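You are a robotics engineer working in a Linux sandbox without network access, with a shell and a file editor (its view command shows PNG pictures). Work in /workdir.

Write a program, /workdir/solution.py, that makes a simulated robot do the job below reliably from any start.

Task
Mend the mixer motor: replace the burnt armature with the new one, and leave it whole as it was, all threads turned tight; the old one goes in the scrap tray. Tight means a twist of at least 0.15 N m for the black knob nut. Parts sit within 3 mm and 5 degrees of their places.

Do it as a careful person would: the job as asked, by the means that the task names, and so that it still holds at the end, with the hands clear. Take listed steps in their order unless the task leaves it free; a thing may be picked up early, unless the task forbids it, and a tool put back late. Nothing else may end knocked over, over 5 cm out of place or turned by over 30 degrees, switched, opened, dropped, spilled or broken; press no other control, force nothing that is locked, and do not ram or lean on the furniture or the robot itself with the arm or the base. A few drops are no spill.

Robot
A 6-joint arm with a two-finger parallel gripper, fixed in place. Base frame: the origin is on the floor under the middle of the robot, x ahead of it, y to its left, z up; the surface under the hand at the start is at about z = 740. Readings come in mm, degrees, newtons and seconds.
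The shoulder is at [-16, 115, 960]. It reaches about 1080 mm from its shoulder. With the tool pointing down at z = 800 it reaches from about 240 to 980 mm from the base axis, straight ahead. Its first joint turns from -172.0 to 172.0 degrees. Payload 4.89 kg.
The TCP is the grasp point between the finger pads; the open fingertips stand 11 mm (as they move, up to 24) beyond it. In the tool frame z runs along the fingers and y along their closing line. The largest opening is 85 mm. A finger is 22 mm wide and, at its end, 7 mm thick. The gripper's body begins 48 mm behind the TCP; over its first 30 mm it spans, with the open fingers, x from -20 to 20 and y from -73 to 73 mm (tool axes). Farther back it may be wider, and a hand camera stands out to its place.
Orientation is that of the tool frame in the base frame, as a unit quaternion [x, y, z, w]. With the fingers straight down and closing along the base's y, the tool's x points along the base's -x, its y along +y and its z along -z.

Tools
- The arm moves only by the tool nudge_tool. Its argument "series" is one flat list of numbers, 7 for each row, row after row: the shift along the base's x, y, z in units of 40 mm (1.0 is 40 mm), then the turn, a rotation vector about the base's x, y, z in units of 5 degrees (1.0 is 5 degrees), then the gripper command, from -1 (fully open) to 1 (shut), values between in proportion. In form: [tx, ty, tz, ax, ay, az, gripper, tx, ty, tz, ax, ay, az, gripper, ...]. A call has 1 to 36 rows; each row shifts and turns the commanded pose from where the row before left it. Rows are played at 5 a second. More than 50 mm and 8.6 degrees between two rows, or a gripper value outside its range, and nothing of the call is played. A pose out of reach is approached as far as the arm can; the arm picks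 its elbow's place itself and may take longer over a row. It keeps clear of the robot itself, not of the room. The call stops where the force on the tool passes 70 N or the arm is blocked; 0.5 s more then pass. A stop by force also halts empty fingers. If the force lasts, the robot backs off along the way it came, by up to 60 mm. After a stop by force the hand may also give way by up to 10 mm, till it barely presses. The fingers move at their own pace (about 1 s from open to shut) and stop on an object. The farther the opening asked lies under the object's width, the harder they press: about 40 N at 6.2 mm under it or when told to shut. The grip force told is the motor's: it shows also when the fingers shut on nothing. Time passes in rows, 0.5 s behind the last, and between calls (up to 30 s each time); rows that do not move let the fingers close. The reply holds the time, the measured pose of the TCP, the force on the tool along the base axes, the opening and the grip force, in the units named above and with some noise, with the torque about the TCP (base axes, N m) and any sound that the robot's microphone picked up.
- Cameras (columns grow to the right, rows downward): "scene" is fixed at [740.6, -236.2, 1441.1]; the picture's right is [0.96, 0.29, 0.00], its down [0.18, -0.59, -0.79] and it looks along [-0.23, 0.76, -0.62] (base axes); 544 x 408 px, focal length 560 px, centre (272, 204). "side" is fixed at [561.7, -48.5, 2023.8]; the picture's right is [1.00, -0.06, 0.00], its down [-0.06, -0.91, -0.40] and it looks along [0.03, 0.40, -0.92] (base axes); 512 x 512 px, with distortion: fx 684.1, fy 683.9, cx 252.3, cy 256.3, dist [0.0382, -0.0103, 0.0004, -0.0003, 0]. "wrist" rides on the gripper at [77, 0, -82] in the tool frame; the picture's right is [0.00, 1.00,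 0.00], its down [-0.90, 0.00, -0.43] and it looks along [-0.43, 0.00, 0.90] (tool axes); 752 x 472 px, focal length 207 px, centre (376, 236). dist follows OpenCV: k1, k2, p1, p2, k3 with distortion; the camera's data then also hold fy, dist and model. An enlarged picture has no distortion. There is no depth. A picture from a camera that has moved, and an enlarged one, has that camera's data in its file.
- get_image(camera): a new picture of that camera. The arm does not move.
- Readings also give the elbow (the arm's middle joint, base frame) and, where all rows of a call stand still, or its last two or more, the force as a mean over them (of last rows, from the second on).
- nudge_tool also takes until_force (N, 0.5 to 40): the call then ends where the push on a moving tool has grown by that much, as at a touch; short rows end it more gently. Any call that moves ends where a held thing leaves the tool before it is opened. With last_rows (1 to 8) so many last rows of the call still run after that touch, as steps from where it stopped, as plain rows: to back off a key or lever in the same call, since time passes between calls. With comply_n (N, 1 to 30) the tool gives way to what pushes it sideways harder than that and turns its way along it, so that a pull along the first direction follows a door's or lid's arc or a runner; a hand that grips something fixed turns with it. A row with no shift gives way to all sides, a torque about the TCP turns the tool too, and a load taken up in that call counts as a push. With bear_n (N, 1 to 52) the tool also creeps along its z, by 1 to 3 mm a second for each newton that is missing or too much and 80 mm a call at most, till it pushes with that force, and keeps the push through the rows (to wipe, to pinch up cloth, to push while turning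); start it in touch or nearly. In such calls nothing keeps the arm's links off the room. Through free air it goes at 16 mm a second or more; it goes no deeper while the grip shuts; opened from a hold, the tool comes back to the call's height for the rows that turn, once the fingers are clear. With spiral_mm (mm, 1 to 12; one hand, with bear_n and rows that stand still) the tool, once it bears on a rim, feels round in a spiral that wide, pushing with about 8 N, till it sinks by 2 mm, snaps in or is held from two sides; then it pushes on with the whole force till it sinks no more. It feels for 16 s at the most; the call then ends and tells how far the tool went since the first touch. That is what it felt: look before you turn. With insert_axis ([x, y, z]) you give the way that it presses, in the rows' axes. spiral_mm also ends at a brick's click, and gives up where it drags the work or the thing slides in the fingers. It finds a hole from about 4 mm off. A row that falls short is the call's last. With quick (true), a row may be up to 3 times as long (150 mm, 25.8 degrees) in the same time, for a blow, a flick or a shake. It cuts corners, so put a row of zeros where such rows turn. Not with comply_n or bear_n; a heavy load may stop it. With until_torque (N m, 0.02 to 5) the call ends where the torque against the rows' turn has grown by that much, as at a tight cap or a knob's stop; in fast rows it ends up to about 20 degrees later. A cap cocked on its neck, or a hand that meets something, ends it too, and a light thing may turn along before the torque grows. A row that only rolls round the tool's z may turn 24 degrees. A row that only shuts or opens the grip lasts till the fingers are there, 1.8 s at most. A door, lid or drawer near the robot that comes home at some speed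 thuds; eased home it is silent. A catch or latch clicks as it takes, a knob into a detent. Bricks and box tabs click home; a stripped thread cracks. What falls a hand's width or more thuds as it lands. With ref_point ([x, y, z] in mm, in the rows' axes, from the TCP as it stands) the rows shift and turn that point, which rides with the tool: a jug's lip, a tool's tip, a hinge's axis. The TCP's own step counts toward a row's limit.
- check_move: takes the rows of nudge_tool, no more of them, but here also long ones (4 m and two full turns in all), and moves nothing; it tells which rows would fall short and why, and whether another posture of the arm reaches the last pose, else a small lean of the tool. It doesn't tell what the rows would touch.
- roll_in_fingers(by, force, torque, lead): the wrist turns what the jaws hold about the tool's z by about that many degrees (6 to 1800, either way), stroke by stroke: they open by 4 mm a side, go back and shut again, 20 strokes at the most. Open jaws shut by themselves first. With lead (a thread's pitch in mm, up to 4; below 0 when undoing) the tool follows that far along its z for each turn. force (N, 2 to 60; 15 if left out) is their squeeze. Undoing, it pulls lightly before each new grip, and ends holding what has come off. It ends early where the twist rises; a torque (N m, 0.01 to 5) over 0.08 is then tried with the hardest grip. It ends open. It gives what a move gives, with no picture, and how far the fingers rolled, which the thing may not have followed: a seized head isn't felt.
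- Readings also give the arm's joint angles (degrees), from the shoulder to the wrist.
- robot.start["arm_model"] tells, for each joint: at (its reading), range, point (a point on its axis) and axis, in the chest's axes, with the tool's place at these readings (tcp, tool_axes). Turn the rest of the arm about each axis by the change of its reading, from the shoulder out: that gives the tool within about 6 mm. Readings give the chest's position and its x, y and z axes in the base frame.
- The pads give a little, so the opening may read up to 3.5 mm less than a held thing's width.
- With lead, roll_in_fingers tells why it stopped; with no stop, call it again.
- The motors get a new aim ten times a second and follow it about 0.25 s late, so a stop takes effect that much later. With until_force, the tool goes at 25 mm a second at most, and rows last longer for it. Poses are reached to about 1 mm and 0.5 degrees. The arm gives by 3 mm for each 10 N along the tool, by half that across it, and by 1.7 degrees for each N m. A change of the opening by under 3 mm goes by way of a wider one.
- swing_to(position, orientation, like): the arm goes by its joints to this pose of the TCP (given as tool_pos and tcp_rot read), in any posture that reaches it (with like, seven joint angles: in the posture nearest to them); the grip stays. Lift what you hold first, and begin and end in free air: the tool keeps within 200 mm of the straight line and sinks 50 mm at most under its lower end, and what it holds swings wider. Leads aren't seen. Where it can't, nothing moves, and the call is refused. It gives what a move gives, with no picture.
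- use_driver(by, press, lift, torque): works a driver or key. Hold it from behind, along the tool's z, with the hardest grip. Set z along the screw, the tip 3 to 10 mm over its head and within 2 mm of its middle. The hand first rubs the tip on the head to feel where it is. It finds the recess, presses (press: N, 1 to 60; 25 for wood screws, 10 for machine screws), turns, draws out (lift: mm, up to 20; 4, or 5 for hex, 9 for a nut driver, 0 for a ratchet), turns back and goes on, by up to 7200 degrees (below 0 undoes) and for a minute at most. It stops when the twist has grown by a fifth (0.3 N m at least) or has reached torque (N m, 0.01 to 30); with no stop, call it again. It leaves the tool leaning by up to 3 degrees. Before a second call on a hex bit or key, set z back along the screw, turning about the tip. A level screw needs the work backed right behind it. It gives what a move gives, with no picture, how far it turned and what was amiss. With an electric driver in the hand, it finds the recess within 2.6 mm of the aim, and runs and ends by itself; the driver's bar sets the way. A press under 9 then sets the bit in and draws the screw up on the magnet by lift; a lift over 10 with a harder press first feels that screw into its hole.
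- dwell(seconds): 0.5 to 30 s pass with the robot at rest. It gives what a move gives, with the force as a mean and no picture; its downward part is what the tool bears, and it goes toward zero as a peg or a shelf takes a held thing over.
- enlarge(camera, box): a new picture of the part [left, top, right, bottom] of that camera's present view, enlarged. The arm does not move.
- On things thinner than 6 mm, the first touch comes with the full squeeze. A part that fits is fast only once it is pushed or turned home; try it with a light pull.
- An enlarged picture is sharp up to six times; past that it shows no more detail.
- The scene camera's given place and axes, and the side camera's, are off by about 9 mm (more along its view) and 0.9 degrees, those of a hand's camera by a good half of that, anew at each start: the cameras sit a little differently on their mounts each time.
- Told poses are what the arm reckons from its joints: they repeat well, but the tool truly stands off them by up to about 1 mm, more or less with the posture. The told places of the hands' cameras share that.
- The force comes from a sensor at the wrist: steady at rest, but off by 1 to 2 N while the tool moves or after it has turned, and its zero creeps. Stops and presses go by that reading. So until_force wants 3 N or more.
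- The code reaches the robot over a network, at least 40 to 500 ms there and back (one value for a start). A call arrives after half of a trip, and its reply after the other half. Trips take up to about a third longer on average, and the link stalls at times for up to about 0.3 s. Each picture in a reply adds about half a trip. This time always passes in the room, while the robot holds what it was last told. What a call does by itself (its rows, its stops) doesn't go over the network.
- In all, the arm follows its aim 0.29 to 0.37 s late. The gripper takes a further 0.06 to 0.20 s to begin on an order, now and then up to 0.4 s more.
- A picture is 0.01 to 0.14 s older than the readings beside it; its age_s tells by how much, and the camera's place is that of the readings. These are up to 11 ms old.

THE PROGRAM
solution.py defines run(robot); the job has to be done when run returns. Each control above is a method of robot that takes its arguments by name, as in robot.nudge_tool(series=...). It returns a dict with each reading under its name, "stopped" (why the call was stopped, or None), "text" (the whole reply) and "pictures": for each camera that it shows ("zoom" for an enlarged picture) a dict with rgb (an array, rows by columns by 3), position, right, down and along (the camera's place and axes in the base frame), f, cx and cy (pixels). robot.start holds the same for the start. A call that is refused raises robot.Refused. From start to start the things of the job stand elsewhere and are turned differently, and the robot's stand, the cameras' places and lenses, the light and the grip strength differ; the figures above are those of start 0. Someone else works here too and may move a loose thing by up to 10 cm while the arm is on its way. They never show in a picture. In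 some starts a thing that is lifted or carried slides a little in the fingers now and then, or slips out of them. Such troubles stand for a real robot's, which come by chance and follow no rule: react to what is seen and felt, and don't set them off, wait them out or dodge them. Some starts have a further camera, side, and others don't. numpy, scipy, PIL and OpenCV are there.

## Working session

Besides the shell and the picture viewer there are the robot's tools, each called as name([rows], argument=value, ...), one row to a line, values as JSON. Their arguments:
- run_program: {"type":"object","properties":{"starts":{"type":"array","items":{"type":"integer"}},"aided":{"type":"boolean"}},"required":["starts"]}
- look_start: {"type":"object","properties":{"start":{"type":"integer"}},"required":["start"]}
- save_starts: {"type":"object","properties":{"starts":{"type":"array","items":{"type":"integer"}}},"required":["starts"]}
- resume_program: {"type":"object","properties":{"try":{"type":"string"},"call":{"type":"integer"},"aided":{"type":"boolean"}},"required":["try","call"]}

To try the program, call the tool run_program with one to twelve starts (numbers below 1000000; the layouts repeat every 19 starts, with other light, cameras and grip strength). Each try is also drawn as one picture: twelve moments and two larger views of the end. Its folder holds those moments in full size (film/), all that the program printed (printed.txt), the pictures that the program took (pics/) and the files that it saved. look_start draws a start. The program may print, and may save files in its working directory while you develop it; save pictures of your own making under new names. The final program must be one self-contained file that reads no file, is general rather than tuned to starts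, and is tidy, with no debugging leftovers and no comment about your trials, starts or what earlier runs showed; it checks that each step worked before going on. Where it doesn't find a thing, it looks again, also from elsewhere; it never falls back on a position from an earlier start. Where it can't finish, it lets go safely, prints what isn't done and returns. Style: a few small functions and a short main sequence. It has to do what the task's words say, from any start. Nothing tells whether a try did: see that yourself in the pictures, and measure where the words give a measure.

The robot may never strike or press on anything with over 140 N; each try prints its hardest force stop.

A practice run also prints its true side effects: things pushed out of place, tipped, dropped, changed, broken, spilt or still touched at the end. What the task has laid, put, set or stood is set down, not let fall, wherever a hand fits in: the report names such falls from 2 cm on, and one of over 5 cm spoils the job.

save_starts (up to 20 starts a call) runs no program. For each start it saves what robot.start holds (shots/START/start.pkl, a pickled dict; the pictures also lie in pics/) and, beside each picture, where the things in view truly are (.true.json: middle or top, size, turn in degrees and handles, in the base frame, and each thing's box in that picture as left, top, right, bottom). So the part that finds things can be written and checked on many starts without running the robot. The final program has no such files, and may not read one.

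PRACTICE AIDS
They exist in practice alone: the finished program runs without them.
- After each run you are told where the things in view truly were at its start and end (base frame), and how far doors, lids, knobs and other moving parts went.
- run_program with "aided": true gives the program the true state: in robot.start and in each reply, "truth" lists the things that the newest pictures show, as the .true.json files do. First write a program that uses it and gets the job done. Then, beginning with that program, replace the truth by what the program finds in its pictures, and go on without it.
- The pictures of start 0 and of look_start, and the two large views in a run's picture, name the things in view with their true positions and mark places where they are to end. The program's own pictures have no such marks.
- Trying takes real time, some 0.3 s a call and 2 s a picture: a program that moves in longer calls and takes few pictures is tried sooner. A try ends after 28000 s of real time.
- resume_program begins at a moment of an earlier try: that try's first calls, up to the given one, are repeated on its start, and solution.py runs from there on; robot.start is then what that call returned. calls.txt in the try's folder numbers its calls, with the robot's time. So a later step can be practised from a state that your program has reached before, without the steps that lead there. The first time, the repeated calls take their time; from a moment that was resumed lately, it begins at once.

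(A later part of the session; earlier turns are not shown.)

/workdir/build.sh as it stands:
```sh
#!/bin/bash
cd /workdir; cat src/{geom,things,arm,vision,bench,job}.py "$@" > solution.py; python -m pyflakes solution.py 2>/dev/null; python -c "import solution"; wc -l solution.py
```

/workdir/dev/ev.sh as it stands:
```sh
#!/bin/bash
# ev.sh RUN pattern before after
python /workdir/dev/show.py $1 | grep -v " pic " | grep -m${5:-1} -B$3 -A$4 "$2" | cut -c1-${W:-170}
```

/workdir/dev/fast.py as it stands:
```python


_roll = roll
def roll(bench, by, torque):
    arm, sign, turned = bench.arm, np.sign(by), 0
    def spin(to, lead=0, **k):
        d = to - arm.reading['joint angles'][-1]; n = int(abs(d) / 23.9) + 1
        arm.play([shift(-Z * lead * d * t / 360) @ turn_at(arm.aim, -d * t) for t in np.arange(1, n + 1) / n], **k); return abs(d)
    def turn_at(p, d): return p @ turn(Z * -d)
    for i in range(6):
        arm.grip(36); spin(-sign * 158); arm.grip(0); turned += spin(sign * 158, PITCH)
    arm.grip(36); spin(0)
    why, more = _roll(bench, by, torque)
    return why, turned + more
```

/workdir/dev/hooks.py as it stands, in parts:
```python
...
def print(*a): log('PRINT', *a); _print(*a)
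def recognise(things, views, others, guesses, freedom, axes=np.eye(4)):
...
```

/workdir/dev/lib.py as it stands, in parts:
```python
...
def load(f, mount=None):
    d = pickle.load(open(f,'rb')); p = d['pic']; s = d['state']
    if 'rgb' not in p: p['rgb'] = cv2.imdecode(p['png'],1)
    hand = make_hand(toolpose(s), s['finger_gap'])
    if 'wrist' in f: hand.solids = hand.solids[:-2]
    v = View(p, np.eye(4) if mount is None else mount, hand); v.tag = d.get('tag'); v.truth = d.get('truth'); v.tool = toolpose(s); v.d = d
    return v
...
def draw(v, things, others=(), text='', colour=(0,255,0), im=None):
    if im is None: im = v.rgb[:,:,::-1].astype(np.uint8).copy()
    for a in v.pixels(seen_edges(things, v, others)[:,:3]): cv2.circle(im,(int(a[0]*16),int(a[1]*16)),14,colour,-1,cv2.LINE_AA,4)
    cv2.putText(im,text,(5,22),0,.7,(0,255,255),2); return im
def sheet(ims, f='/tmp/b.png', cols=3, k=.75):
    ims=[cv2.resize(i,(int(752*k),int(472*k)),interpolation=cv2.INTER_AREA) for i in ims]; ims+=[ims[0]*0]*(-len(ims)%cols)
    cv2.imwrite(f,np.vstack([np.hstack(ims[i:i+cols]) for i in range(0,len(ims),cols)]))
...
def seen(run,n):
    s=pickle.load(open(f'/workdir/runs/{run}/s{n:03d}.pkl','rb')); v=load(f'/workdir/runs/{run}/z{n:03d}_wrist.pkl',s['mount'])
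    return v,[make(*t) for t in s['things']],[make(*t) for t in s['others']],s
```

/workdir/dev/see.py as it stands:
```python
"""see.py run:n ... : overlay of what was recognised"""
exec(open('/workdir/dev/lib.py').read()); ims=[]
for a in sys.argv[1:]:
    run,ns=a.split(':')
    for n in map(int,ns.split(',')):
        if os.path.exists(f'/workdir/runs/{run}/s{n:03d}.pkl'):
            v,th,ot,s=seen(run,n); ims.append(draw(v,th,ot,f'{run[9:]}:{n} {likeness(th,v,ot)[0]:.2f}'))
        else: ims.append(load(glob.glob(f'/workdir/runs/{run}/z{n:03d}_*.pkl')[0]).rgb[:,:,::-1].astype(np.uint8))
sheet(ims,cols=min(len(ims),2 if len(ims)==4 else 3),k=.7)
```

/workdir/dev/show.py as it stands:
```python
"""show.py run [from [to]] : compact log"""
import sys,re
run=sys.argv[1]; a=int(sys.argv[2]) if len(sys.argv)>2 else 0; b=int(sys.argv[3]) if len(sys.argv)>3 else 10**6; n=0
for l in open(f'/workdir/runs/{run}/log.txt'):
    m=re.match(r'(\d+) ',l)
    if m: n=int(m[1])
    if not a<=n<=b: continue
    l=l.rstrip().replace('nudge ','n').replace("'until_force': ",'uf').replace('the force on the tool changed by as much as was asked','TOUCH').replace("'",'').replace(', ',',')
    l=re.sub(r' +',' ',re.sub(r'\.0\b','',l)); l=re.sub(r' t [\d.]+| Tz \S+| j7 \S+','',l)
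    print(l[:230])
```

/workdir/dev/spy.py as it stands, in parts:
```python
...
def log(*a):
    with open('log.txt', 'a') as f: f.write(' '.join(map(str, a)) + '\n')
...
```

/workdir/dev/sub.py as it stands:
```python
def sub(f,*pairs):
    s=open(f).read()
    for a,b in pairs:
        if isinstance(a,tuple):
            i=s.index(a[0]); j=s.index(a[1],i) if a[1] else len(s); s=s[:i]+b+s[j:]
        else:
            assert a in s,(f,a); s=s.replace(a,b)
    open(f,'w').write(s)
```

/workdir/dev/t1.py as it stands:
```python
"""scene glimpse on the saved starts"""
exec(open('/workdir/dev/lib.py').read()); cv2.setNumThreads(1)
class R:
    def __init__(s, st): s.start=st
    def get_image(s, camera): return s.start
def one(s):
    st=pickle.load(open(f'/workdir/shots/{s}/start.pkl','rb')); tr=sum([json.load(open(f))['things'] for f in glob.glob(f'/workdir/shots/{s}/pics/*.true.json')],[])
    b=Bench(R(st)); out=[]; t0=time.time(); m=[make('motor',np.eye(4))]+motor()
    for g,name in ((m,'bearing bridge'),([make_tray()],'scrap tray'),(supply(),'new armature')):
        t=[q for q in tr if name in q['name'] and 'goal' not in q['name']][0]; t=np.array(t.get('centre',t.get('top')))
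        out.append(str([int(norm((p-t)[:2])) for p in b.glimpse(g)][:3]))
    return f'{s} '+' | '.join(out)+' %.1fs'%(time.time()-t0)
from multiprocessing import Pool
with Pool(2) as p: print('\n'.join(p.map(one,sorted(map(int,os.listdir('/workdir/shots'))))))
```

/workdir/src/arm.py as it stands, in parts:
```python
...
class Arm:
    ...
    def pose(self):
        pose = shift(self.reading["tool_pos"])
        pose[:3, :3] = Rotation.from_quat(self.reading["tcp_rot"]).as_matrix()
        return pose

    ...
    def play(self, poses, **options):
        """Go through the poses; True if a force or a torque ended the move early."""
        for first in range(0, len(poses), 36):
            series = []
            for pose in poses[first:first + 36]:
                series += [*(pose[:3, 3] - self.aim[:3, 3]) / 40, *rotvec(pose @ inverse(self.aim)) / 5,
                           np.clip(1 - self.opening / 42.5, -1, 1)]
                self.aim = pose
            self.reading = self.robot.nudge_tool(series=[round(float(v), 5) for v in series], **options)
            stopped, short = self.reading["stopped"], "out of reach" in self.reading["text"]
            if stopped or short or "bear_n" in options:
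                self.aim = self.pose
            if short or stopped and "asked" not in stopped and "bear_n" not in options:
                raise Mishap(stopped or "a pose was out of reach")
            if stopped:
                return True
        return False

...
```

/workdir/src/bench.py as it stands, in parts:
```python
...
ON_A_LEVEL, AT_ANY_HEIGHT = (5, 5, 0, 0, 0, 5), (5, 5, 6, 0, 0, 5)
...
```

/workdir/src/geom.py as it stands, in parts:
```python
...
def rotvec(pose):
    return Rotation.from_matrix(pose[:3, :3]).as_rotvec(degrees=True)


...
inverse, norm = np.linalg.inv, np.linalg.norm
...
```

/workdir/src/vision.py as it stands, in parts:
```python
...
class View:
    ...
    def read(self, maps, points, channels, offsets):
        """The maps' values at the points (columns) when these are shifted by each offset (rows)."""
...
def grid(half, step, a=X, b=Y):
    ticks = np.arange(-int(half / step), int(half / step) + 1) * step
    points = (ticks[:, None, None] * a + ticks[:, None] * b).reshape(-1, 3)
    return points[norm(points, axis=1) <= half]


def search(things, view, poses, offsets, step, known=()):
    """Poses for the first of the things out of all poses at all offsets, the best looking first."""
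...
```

```bash
cd /workdir && sed -i "s/,'scrap tray'),/,'scrap'),/" dev/t1.py && python - <<'EOF'
import json,glob
print({q['name'] for f in glob.glob('/workdir/shots/0/pics/*.true.json') for q in json.load(open(f))['things']})
EOF
export OMP_NUM_THREADS=1 OPENBLAS_NUM_THREADS=1; time python dev/t1.py 2>&1 | tail -22
```

```text
{'scrap tray', 'bearing bridge', 'mixer motor frame', 'thumb nut', 'lock nut', 'burnt armature', 'black knob nut', 'mixer scrap', 'canopy', 'new armature'}
0 [33, 308, 308] | [47, 79, 12] | [40, 175, 800] 3.2s
1 [11, 777, 361] | [11, 50, 60] | [9, 151] 2.5s
2 [14, 330, 261] | [21, 37, 182] | [19, 253] 2.3s
3 [30, 318, 29] | [35, 60, 209] | [30, 251] 3.1s
4 [10, 479, 532] | [8, 34, 216] | [8, 220] 3.9s
5 [12, 520, 367] | [15, 43, 59] | [10, 272, 287] 3.7s
6 [14, 40, 313] | [9, 63, 39] | [4, 252, 787] 2.7s
7 [17, 48, 419] | [17, 127, 66] | [19, 221] 3.0s
8 [7, 345, 393] | [12, 196, 59] | [21, 310, 389] 2.4s
9 [27, 325, 361] | [22, 78, 58] | [30, 146] 2.1s
10 [22, 319, 296] | [32, 189, 37] | [39, 292] 3.3s
11 [4, 191, 590] | [10, 39, 45] | [11, 478, 237] 2.4s
12 [9, 41, 42] | [7, 101, 61] | [12, 217, 274] 2.5s
13 [15, 31, 318] | [10, 57, 29] | [7, 64, 109] 2.2s
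14 [10, 434, 24] | [10, 25, 92] | [7, 180] 2.4s
15 [17, 203, 220] | [20, 45, 36] | [25, 184] 2.6s
16 [20, 347, 321] | [17, 74, 253] | [29, 188] 2.1s
17 [4, 433, 402] | [12, 205, 57] | [14, 202] 2.7s
18 [18, 305, 346] | [17, 51, 39] | [11, 204, 914] 3.2s
real	0m26.792s
user	0m48.269s
sys	0m3.429s
```

```bash
cd /workdir && cat > /tmp/e4.py <<'EOF'
exec(open('/workdir/dev/sub.py').read())
sub('src/arm.py',(('        for first in range(0, len(poses), 36):','            stopped, short'),'''        for rows in (poses[first:first + 36] for first in range(0, len(poses), 36)):
            series = [[*(end - start)[:3, 3] / 40, *rotvec(end @ inverse(start)) / 5, max(1 - self.opening / 42.5, -1)]
                      for start, end in zip([self.aim, *rows], rows)]
            self.reading = self.robot.nudge_tool(series=np.round(series, 5).ravel().tolist(), **options)
'''),
('''            if stopped or short or "bear_n" in options:
                self.aim = self.pose
''','''            self.aim = self.pose if stopped or short or "bear_n" in options else rows[-1]
'''))
EOF
python /tmp/e4.py; ./build.sh dev/spy.py dev/hooks.py
cat > dev/t13.py <<'EOF'
"""tray checks with the armature in hand"""
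exec(open('/workdir/dev/lib.py').read()); import re
ims=[]
for run in sorted(glob.glob('/workdir/runs/015_*')):
    r=run.split('/')[-1]; out=[]
    for n,was in re.findall(r'SEE (\d+) scrap tray (\S+)',open(run+'/log.txt').read()):
        if int(n)<40 or len(out)>3: continue
        v,th,ot,s=seen(r,int(n)); t=th[0]; w=t.pose
        g=[w]+search(th,v,[w],grid(12,1),1); x=recognise(th,[v],ot,g,ON_A_LEVEL); out.append(f'{n}: {was}->{x:.2f} d{norm(t.pose[:3,3]-w[:3,3]):.1f}')
        if x<.7: ims.append(draw(v,th,ot,f'{r} {n} {x:.2f}'))
    print(r,*out,sep=' | ')
if ims: sheet(ims[:6],k=.6)
EOF
export OMP_NUM_THREADS=1 OPENBLAS_NUM_THREADS=1; python dev/t13.py
```

```text
1088 solution.py
015_start1 | 80: 0.88->0.89 d1.1 | 93: 0.61->0.80 d1.6 | 198: 0.86->0.90 d1.0 | 214: 0.52->0.78 d1.5
015_start10 | 106: 0.85->0.87 d1.5 | 116: 0.61->0.79 d1.7
015_start14 | 84: 0.75->0.87 d1.4 | 98: 0.61->0.71 d0.9
015_start15 | 128: 0.71->0.81 d2.3 | 141: 0.60->0.75 d2.5
015_start16 | 89: 0.65->0.83 d1.5 | 103: 0.63->0.76 d2.4 | 212: 0.77->0.80 d1.3 | 225: 0.64->0.85 d1.3
015_start18 | 84: 0.77->0.84 d1.2 | 97: 0.62->0.78 d1.5
015_start21 | 92: 0.81->0.92 d0.9 | 104: 0.65->0.86 d2.1
015_start22 | 81: 0.82->0.92 d1.8 | 94: 0.62->0.78 d1.0
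015_start23 | 207: 0.73->0.87 d0.8 | 220: 0.54->0.73 d1.3 | 223: 0.66->0.87 d3.6 | 225: 0.61->0.77 d1.2
015_start24
015_start25
015_start7 | 87: 0.86->0.85 d0.9 | 102: 0.56->0.85 d1.8
```

```bash
cd /workdir && ./build.sh dev/spy.py dev/hooks.py dev/fast.py
```

```text
1102 solution.py
```

run_program(starts=[1,16,24,25], aided=true)

```text
start 1: the program ran to its end; ended at 706 s after 221 calls; force stops 0; side effects: none; picture: runs/016_start1/film.png
truly, at the start (base frame, mm): new armature middle [646.0, 436.0, 803.0], turned -42.0 degrees; bearing bridge middle [468.0, 454.0, 837.0], turned -45.0 degrees; black knob nut middle [440.0, 482.0, 858.0], turned -45.0 degrees; black knob nut middle [496.0, 426.0, 858.0], turned -45.0 degrees; burnt armature middle [468.0, 454.0, 807.0], turned -45.0 degrees; mixer scrap top [491.0, 644.0, 744.0], turned 44.0 degrees
truly, at the end (base frame, mm): new armature middle [566.0, 426.0, 763.0], turned -79.0 degrees; bearing bridge middle [461.0, 267.0, 753.0], turned -46.0 degrees; black knob nut middle [331.0, 428.0, 750.0], turned -121.0 degrees; black knob nut middle [382.0, 358.0, 750.0], turned -149.0 degrees; burnt armature middle [498.0, 643.0, 763.0], turned 45.0 degrees; mixer scrap top [491.0, 644.0, 744.0], turned 44.0 degrees; mixer motor frame middle [468.0, 454.0, 802.0], turned -45.0 degrees; armature stand middle [646.0, 436.0, 749.0], turned -42.0 degrees; scrap tray middle [491.0, 644.0, 755.0], turned 44.0 degrees; canopy middle [312.0, 744.0, 774.0], turned -45.0 degrees; lock nut middle [227.0, 673.0, 747.0], turned -45.0 degrees
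Trouble in 'mount the new armature': stopped in row 9: the held thing left the tool; the commanded pose is now the measured one
Trouble in 'mount the new armature': the hand can't get at the new armature
Trouble in 'mount the new armature': the hand can't get at the new armature
Trouble in 'mount the new armature': the hand can't get at the new armature
Trouble in 'mount the new armature': the hand can't get at the new armature
Trouble in 'mount the new armature': the hand can't get at the new armature
Trouble in 'mount the new armature': the hand can't get at the new armature
Trouble in 'mount the new armature': the hand can't get at the new armature
Trouble in 'mount the new armature': the hand can't get at the new armature
Trouble in 'mount the new armature': the hand can't get at the new armature
Not done: mount the new armature
Not done: mount the bearing bridge
Not done: mount the knob nut
Not done: mount the knob nut

start 16: the program ran to its end; ended at 816 s after 318 calls; force stops 0; side effects: none; picture: runs/016_start16/film.png
truly, at the start (base frame, mm): new armature middle [804.0, 409.0, 803.0], turned -60.0 degrees; bearing bridge middle [645.0, 490.0, 837.0], turned -45.0 degrees; black knob nut middle [616.0, 518.0, 858.0], turned -45.0 degrees; black knob nut middle [673.0, 461.0, 858.0], turned -45.0 degrees; burnt armature middle [645.0, 490.0, 807.0], turned -45.0 degrees; mixer scrap top [634.0, 719.0, 744.0], turned -41.0 degrees; mixer motor frame middle [645.0, 490.0, 802.0], turned -45.0 degrees
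truly, at the end (base frame, mm): new armature middle [645.0, 490.0, 807.0], turned -93.0 degrees; bearing bridge middle [644.0, 489.0, 837.0], turned -45.0 degrees; black knob nut middle [616.0, 518.0, 858.0], turned 169.0 degrees; black knob nut middle [673.0, 462.0, 858.0], turned -175.0 degrees; burnt armature middle [630.0, 707.0, 763.0], turned -42.0 degrees; mixer scrap top [634.0, 719.0, 744.0], turned -41.0 degrees; mixer motor frame middle [645.0, 490.0, 802.0], turned -45.0 degrees; armature stand middle [804.0, 409.0, 749.0], turned -60.0 degrees; scrap tray middle [634.0, 719.0, 755.0], turned -41.0 degrees; canopy middle [489.0, 779.0, 774.0], turned -45.0 degrees; lock nut middle [404.0, 709.0, 747.0], turned -45.0 degrees

start 24: the program ran to its end; ended at 964 s after 368 calls; force stops 0; side effects: none; picture: runs/016_start24/film.png
truly, at the start (base frame, mm): new armature middle [745.0, 486.0, 803.0], turned -52.0 degrees; bearing bridge middle [468.0, 454.0, 837.0], turned -45.0 degrees; black knob nut middle [440.0, 482.0, 858.0], turned -45.0 degrees; black knob nut middle [496.0, 426.0, 858.0], turned -45.0 degrees; burnt armature middle [468.0, 454.0, 807.0], turned -45.0 degrees; mixer scrap top [565.0, 569.0, 744.0], turned 8.0 degrees
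truly, at the end (base frame, mm): new armature middle [468.0, 454.0, 807.0], turned 46.0 degrees; bearing bridge middle [469.0, 454.0, 837.0], turned -45.0 degrees; black knob nut middle [440.0, 483.0, 858.0], turned 166.0 degrees; black knob nut middle [497.0, 426.0, 858.0], turned 170.0 degrees; burnt armature middle [561.0, 564.0, 763.0], turned 9.0 degrees; mixer scrap top [564.0, 575.0, 744.0], turned 7.0 degrees; mixer motor frame middle [468.0, 454.0, 802.0], turned -45.0 degrees; scrap tray middle [564.0, 575.0, 755.0], turned 7.0 degrees; canopy middle [313.0, 744.0, 774.0], turned -45.0 degrees; lock nut middle [228.0, 673.0, 747.0], turned -45.0 degrees
Trouble in 'mount the new armature': stopped in row 10: the held thing left the tool; the commanded pose is now the measured one
Trouble in 'mount the new armature': stopped in row 12: the held thing left the tool; the commanded pose is now the measured one

start 25: the program ran to its end; ended at 745 s after 309 calls; force stops 0; side effects: none; picture: runs/016_start25/film.png
truly, at the start (base frame, mm): new armature middle [824.0, 438.0, 803.0], turned -48.0 degrees; bearing bridge middle [574.0, 419.0, 837.0], turned -45.0 degrees; black knob nut middle [546.0, 447.0, 858.0], turned -45.0 degrees; black knob nut middle [602.0, 390.0, 858.0], turned -45.0 degrees; burnt armature middle [574.0, 419.0, 807.0], turned -45.0 degrees; mixer scrap top [617.0, 595.0, 744.0], turned 34.0 degrees; mixer motor frame middle [574.0, 419.0, 802.0], turned -45.0 degrees
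truly, at the end (base frame, mm): new armature middle [574.0, 418.0, 807.0], turned -78.0 degrees; bearing bridge middle [575.0, 418.0, 837.0], turned -45.0 degrees; black knob nut middle [546.0, 446.0, 858.0], turned -142.0 degrees; black knob nut middle [602.0, 390.0, 858.0], turned -177.0 degrees; burnt armature middle [625.0, 589.0, 763.0], turned 33.0 degrees; mixer scrap top [617.0, 595.0, 744.0], turned 34.0 degrees; mixer motor frame middle [574.0, 418.0, 802.0], turned -45.0 degrees; scrap tray middle [617.0, 595.0, 755.0], turned 34.0 degrees; armature stand middle [824.0, 438.0, 749.0], turned -48.0 degrees; canopy middle [419.0, 709.0, 774.0], turned -45.0 degrees; lock nut middle [334.0, 638.0, 747.0], turned -45.0 degrees
Trouble in 'park the knob nut': stopped in row 22: the held thing left the tool; the commanded pose is now the measured one
```

```bash
cd /workdir; dev/ev.sh 016_start1 "left the tool" 2 14; echo; python dev/show.py 016_start24 | grep -n "STEP\|SEE\|PRINT\|CONF" | sed -n 32,75p | cut -c1-160
```

```text
153 n4 {uf15} [645.6,436.3,856.9] h32 l0.2 F [0.4,-0.5,-4.4] gap 22.4 26.5
 SEE 154 new armature 0.86 [645. 436. 821.] tilt 0.3 err [-0.2 0.5 -0. ] t0 slide [ 0.2 0.5 -0.5] [ 0.1 -0.2 0.8]
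155 n15 [570.3,443.8,927.5] h13 l0.1 F [1.1,-0.7,0] gap 0 19.6 stopped in row 9: the held thing left the tool
PRINT Trouble in mount the new armature: stopped in row 9: the held thing left the tool; the commanded pose is now the measured one
156 n1 [570.7,443.7,927.5] h13 l0.1 F [1.6,-1.7,0] gap 36 0.1
157 n9 [532.5,411.5,1040] h41 l0.2 F [-0.4,-0.3,-0.6] gap 85.2 0
 SEE 158 new armature 0.26 [563. 400. 931.] tilt 37.7 err [ -3. -26.1 168.2] t89
 CONFIRM False [570. 444. 891.] [563. 400. 931.] tilt 37.7 err [ -3. -26.1 168.2] t89
 SEE 160 new armature 0.85 [566. 427. 761.] tilt 89.2 err [-0.3 1.1 -2. ] t89
161 n14 [604.4,394.9,1040.3] h140 l0.3 F [-3.7,3.3,-0.1] gap 85.2 0
 SEE 162 new armature 0.79 [565. 426. 764.] tilt 89.3 err [-0.9 0.4 0.7] t89
 CONFIRM True [566. 424. 760.] [565. 426. 764.] tilt 89.3 err [-0.9 0.4 0.7] t89
163 n16 [347.8,320.4,1039.9] h48 l0.1 F [-0.7,1.1,-0.2] gap 85.2 0
PRINT Trouble in mount the new armature: the hand cant get at the new armature
165 n1 [348,320.4,1039.9] h48 l0.1 F [-1,0.9,-0.2] gap 85.2 0
166 n12 [527.2,394.4,1039.8] h40 l0.2 F [0.1,0,0.5] gap 85.2 0.1
 SEE 167 new armature 0.88 [565. 427. 763.] tilt 89.2 err [-0.9 0.8 -0.1] t89

190: CONFIRM True [569. 550. 755.] [563. 560. 763.] tilt 89.4 err [ 0.6 -0.7 0.2] t90
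191:STEP mount [new armature] frame [468.5 453.6 740. ] tilt 0 yaw -45.1
194: SEE 159 new armature 0.84 [745. 486. 803.] tilt 0 err [-0.1 0.1 0. ] t0
202: SEE 166 new armature 0.85 [744. 485. 822.] tilt 0.7 err [ 0.5 -0.6 0.6] t1 slide [ 0. -1.1 -0.8] [-0.7 -0.4 -0. ]
204:PRINT Trouble in mount the new armature: stopped in row 10: the held thing left the tool; the commanded pose is now the measured one
208: SEE 170 new armature 0.34 [593. 436. 889.] tilt 35.9 err [-23.5 -25.1 129.8] t90
209: CONFIRM False [628. 472. 867.] [593. 436. 889.] tilt 35.9 err [-23.5 -25.1 129.8] t90
212: SEE 172 new armature 0.86 [618. 461. 759.] tilt 90 err [0.5 0.1 0.3] t90
215: SEE 174 new armature 0.84 [617. 461. 759.] tilt 90.2 err [0.5 0.1 0.5] t90
216: CONFIRM True [616. 460. 760.] [617. 461. 759.] tilt 90.2 err [0.5 0.1 0.5] t90
221: SEE 178 new armature 0.84 [617. 461. 759.] tilt 90.2 err [ 0.2 -0.1 0.5] t90
234: SEE 190 new armature 0.83 [617. 461. 774.] tilt 82 err [ 0. -0.7 0.1] t82 slide [-0.6 -0.6 -0.8] [ 0.3 8.3 -0.4]
236:PRINT Trouble in mount the new armature: stopped in row 12: the held thing left the tool; the commanded pose is now the measured one
240: SEE 194 new armature 0.46 [471. 415. 914.] tilt 66.2 err [-86.1 -48.7 142.8] t66
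241: CONFIRM False [503. 419. 890.] [471. 415. 914.] tilt 66.2 err [-86.1 -48.7 142.8] t66
244: SEE 196 new armature 0.76 [562. 563. 764.] tilt 89.6 err [ 5.3 99.1 -7.4] t66
247: SEE 198 new armature 0.78 [562. 563. 764.] tilt 89.6 err [ 5.2 99.3 -7.4] t66
248: CONFIRM False [563. 559. 798.] [562. 563. 764.] tilt 89.6 err [ 5.2 99.3 -7.4] t66
250: SEE 199 new armature 0.87 [557. 463. 770.] tilt 65.9 err [-0.4 -0.6 -1.1] t66
253: SEE 201 new armature 0.82 [557. 463. 771.] tilt 65.4 err [-0.1 -0.5 -0.2] t66
254: CONFIRM True [559. 463. 768.] [557. 463. 771.] tilt 65.4 err [-0.1 -0.5 -0.2] t66
257: SEE 203 new armature 0.87 [557. 464. 771.] tilt 65.4 err [ 0.2 -0.4 -0.2] t66
268: SEE 213 new armature 0.85 [557. 463. 788.] tilt 65 err [ 0.4 0.5 -0.2] t65 slide [-0.6 -0.9 0.2] [ 0.1 -0.3 0.6]
272: SEE 216 new armature 0.89 [468. 453. 924.] tilt 0.5 err [-0.3 -0.6 -0.3] t1 slide [0.1 0.1 0.1] [ 0.2 -0.5 0.2]
277: SEE 220 new armature 0.87 [468. 453. 854.] tilt 0.5 err [-0.8 -0.3 0.3] t0 slide [-0.1 0. 0.1] [-0.1 0.1 0.1]
284: SEE 226 new armature 0.75 [468. 453. 807.] tilt 0 err [-0.6 -0.6 0.3] t0
285:STEP mount [bearing bridge] frame [468.6 453.4 740. ] tilt 0 yaw -44.7
288: SEE 228 bearing bridge 0.90 [472. 268. 753.] tilt 0 err [ 0.4 -0.1 0.5] t0
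300: SEE 239 bearing bridge 0.80 [472. 268. 771.] tilt 0.5 err [ 0.3 -0.5 0.4] t0 slide [ 0.7 -1.1 -0.7] [0.1 0.4 0.4]
304: SEE 242 bearing bridge 0.92 [469. 453. 889.] tilt 0.7 err [ 0.3 0.1 -0.2] t0 slide [-0.2 0. 0.3] [-0.3 -0.2 0.1]
308: SEE 245 bearing bridge 0.90 [470. 454. 871.] tilt 0.2 err [ 0.6 -0.1 0.2] t0 slide [-0. -0. 0.] [ 0.3 -0. -0. ]
314: SEE 250 bearing bridge 0.83 [470. 454. 837.] tilt 0 err [ 0.9 -0.4 0.3] t0
315:STEP mount [knob nut] frame [469.2 453.4 740. ] tilt 0 yaw -44.9
318: SEE 252 knob nut 0.93 [382. 357. 750.] tilt 0 err [0.6 0.1 0. ] t0
329: SEE 262 knob nut 0.96 [383. 358. 766.] tilt 0.8 err [ 1.2 0.3 -2.2] t0 slide [-1.6 -0.2 1.9] [-0. 0.9 -0. ]
333: SEE 265 knob nut 0.91 [497. 425. 887.] tilt 0.5 err [-0.1 -0.5 -0.1] t1 slide [ 1.6 -0.1 -1.9] [0.1 0.8 0.4]
338: SEE 269 knob nut 0.92 [498. 426. 874.] tilt 0.6 err [ 1. -0. -1.1] t2 slide [-0.8 0. 0.9] [ 0. -0.4 0. ]
345: SEE 275 knob nut 0.97 [497. 425. 863.] tilt 0 err [-0.2 -0.5 0. ] t0
379: SEE 308 knob nut 0.97 [496. 426. 860.] tilt 0 err [-1.2 -0.3 2.3] t0
380:STEP mount [knob nut] frame [468.9 453.7 740. ] tilt 0 yaw -44.7
383: SEE 310 knob nut 0.90 [331. 427. 750.] tilt 0 err [ 0.6 -0.7 0. ] t0
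395: SEE 321 knob nut 0.95 [331. 427. 768.] tilt 1.5 err [ 0.8 -0.6 -0.2] t0 slide [-0.6 -0.2 0.2] [-0.4 1.4 0.1]
399: SEE 324 knob nut 0.92 [440. 481. 885.] tilt 0.3 err [ 0.1 -0.6 -0.7] t2 slide [-0.1 0. 0.1] [-0.3 -0.2 0.5]
404: SEE 328 knob nut 0.89 [440. 481. 875.] tilt 0.4 err [ 0.2 -0.5 0.1] t2 slide [-0. -0. 0.1] [0.4 0.1 0.2]
```

```bash
cd /workdir && python dev/see.py 016_start1:159,162,164 016_start24:171,195,216; python - <<'EOF'
import pickle,glob
for f in sorted(glob.glob('/workdir/runs/016_start24/z*.pkl')):
    t=[q for q in pickle.load(open(f,'rb'))['truth'] or [] if q['name']=='scrap tray']
    if t: print(f[-14:-10],t[0]['centre'],end='; ')
EOF
```

```text
z005 [565.0, 569.0, 755.0]; z007 [565.0, 569.0, 755.0]; z009 [565.0, 569.0, 755.0]; z011 [565.0, 569.0, 755.0]; z013 [565.0, 569.0, 755.0]; z015 [565.0, 569.0, 755.0]; z017 [565.0, 569.0, 755.0]; z019 [565.0, 569.0, 755.0]; z021 [565.0, 569.0, 755.0]; z060 [565.0, 569.0, 755.0]; z062 [565.0, 569.0, 755.0]; z067 [565.0, 569.0, 755.0]; z069 [565.0, 569.0, 755.0]; z071 [565.0, 569.0, 755.0]; z107 [565.0, 569.0, 755.0]; z109 [565.0, 569.0, 755.0]; z114 [565.0, 569.0, 755.0]; z116 [565.0, 569.0, 755.0]; z118 [565.0, 569.0, 755.0]; z126 [565.0, 569.0, 755.0]; z128 [565.0, 569.0, 755.0]; z133 [565.0, 569.0, 755.0]; z135 [565.0, 569.0, 755.0]; z137 [565.0, 569.0, 755.0]; z145 [565.0, 569.0, 755.0]; z147 [565.0, 569.0, 755.0]; z148 [565.0, 569.0, 755.0]; z155 [565.0, 569.0, 755.0]; z157 [565.0, 569.0, 755.0]; z159 [565.0, 569.0, 755.0]; z166 [565.0, 569.0, 755.0]; z170 [565.0, 569.0, 755.0]; z171 [565.0, 569.0, 755.0]; z172 [565.0, 569.0, 755.0]; z174 [565.0, 569.0, 755.0]; z176 [565.0, 569.0, 755.0]; z178 [565.0, 569.0, 755.0]; z190 [565.0, 569.0, 755.0]; z194 [564.0, 575.0, 755.0]; z195 [564.0, 575.0, 755.0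]; z196 [564.0, 575.0, 755.0]; z198 [564.0, 575.0, 755.0]; z199 [564.0, 575.0, 755.0]; z201 [564.0, 575.0, 755.0]; z203 [564.0, 575.0, 755.0]; z213 [564.0, 575.0, 755.0]; z216 [564.0, 575.0, 755.0]; z220 [564.0, 575.0, 755.0]; z226 [564.0, 575.0, 755.0]; z228 [564.0, 575.0, 755.0]; z239 [564.0, 575.0, 755.0]; z242 [564.0, 575.0, 755.0]; z245 [564.0, 575.0, 755.0]; z250 [564.0, 575.0, 755.0]; z252 [564.0, 575.0, 755.0]; z262 [564.0, 575.0, 755.0]; z265 [564.0, 575.0, 755.0]; z269 [564.0, 575.0, 755.0]; z275 [564.0, 575.0, 755.0]; z308 [564.0, 575.0, 755.0]; z310 [564.0, 575.0, 755.0]; z321 [564.0, 575.0, 755.0]; z324 [564.0, 575.0, 755.0]; z328 [564.0, 575.0, 755.0]; z334 [564.0, 575.0, 755.0]; z367 [564.0, 575.0, 755.0]; 
```

View /tmp/b.png

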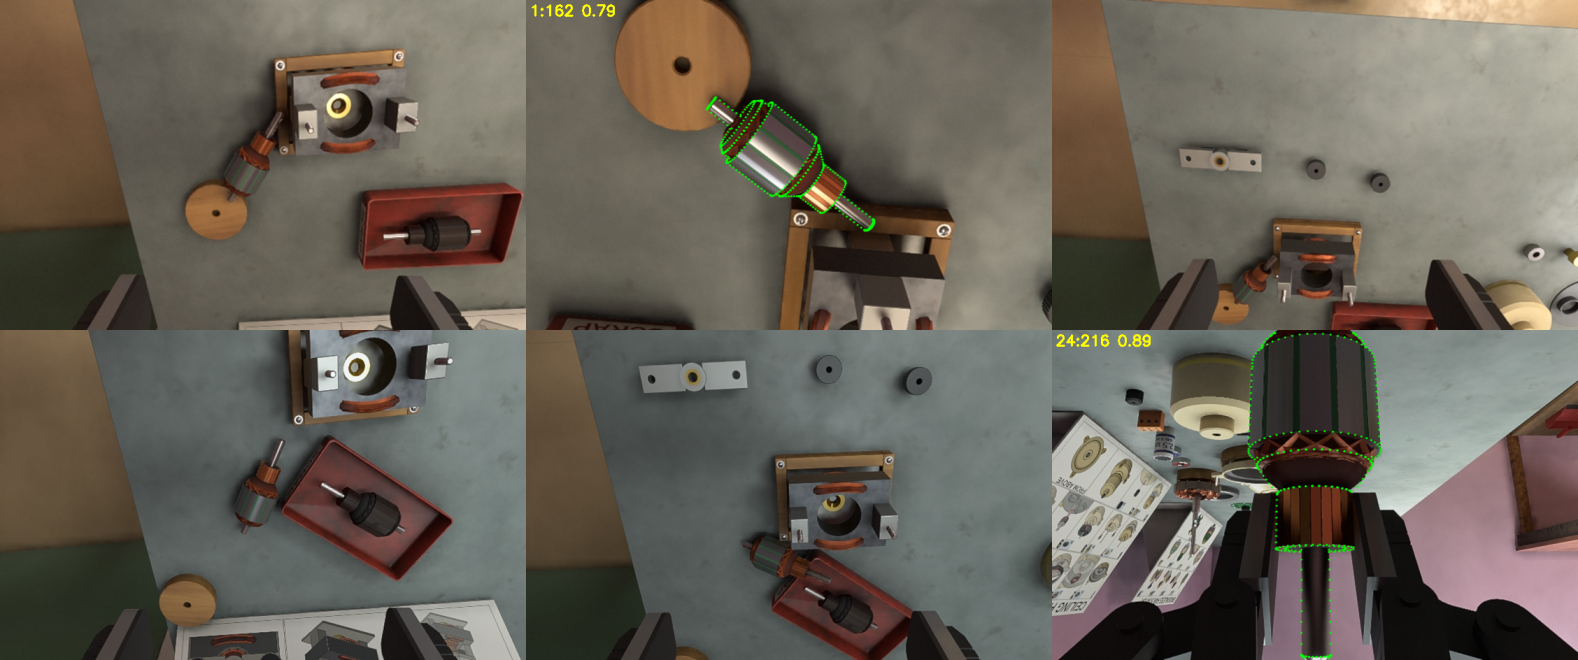

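```bash
cd /workdir && cat dev/t8.py; grep -n "width" src/*.py | cut -c1-170; python -c "import mujoco" 2>&1 | tail -1
```

```text
exec(open('/workdir/dev/lib.py').read())
class R: pass
r=R(); r.start=pickle.load(open(f'/workdir/shots/0/start.pkl','rb')); j=Repair(r); b=j.bench; j.frame.pose=shift([574,348,740])@turn(Z*135); b.things=[j.frame]
d=lambda p:'None' if p is None else 'w%.0f l%.0f'%(b.arm.wrist_turn(p),angle_between(-Z,p[:3,2]))
for t in (j.nuts[0],j.bridge,j.new): t0=time.time(); print(t.name,sorted({(round(angle_between(-Z if abs(g[2,1])<.5 else X,g[:3,2])),*moved(g,PADS*Z).round().tolist()) for g in grasps(t)}),time.time()-t0)
for t,tilt in ((j.nuts[0],90*X),(j.nuts[0],180*X),(j.new,90*X),(j.bridge,92*X),(j.bridge,71*X),(j.bridge,180*X),(j.bridge,90*Y),(j.bridge,30*Y)):
    for p in resting(t,np.array([480,250,0]),[tilt])[::7]:
        t.pose=p; t0=time.time(); final=[j.frame.pose@j.seats[t]]; o=''
        for k in range(3):
            goals=final; g=plan_grasp(b,t,goals)
            if g is None: goals=resting(t,np.array([450,300,0]),t.rests); g=plan_grasp(b,t,goals); o+=' via'
            o+=' '+d(g)
            if g is None: break
            b.held,b.in_hand=t,inverse(g)@t.pose; a=aim_at(b,goals); o+=' -> '+d(a); b.held=None; t.pose=a@b.in_hand
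            if goals is final: break
        print(t.name,tilt,round(bearing(p[:3,2])),o,'%.1f'%(time.time()-t0))
src/bench.py:51:        return self.held is not None and self.arm.pinching and abs(self.arm.gap - self.held.width) < 2.5
src/job.py:15:    body, others = make_hand(np.eye(4), thing.width + SPREAD).skin, bench.others(thing)
src/job.py:32:    hand = make_hand(np.eye(4), thing.width + 1).skin
src/job.py:72:    arm.opening = thing.width + SPREAD
src/job.py:78:    if abs(arm.gap - thing.width) > 2.5:
src/job.py:107:    arm.opening = nut.width + SPREAD
src/things.py:4:    """Solids with further edges (marks). A part has holds: poses where the fingers take it by its width along y.
src/things.py:7:    def __init__(self, name, solids, marks=(), round=False, holds=(), width=None, tilts=(0 * X,), rests=(),
src/things.py:10:        self.holds, self.width, self.tilts, self.rests, self.pose = holds, width, tilts, rests, pose
src/things.py:62:                 width=24, tilts=[*np.outer((0, 35, 71, 90, 135, 180), X), 30 * Y, 90 * Y], rests=(90 * Y, -90 * Y))
src/things.py:68:                 round=True, holds=[shift(13 * Z)], width=24, tilts=np.outer((0, 30, 58, 90, 120, 150, 180), X), rests=(0 * X, 90 * X))
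src/things.py:75:                 round=True, holds=[shift(78 * Z)], width=22.8, tilts=np.outer(range(0, 109, 18), X), rests=[90 * X])
src/vision.py:68:        (width, height), (cx, cy), scale = self.size.tolist(), self.centre.tolist(), self.f / np.maximum(depth, 1)
src/vision.py:69:        u = (x * scale + cx + 0.5).clip(0, width - 1).astype(np.int32)
src/vision.py:71:        return maps.take((v * width + u) * maps.shape[2] + channels)
```

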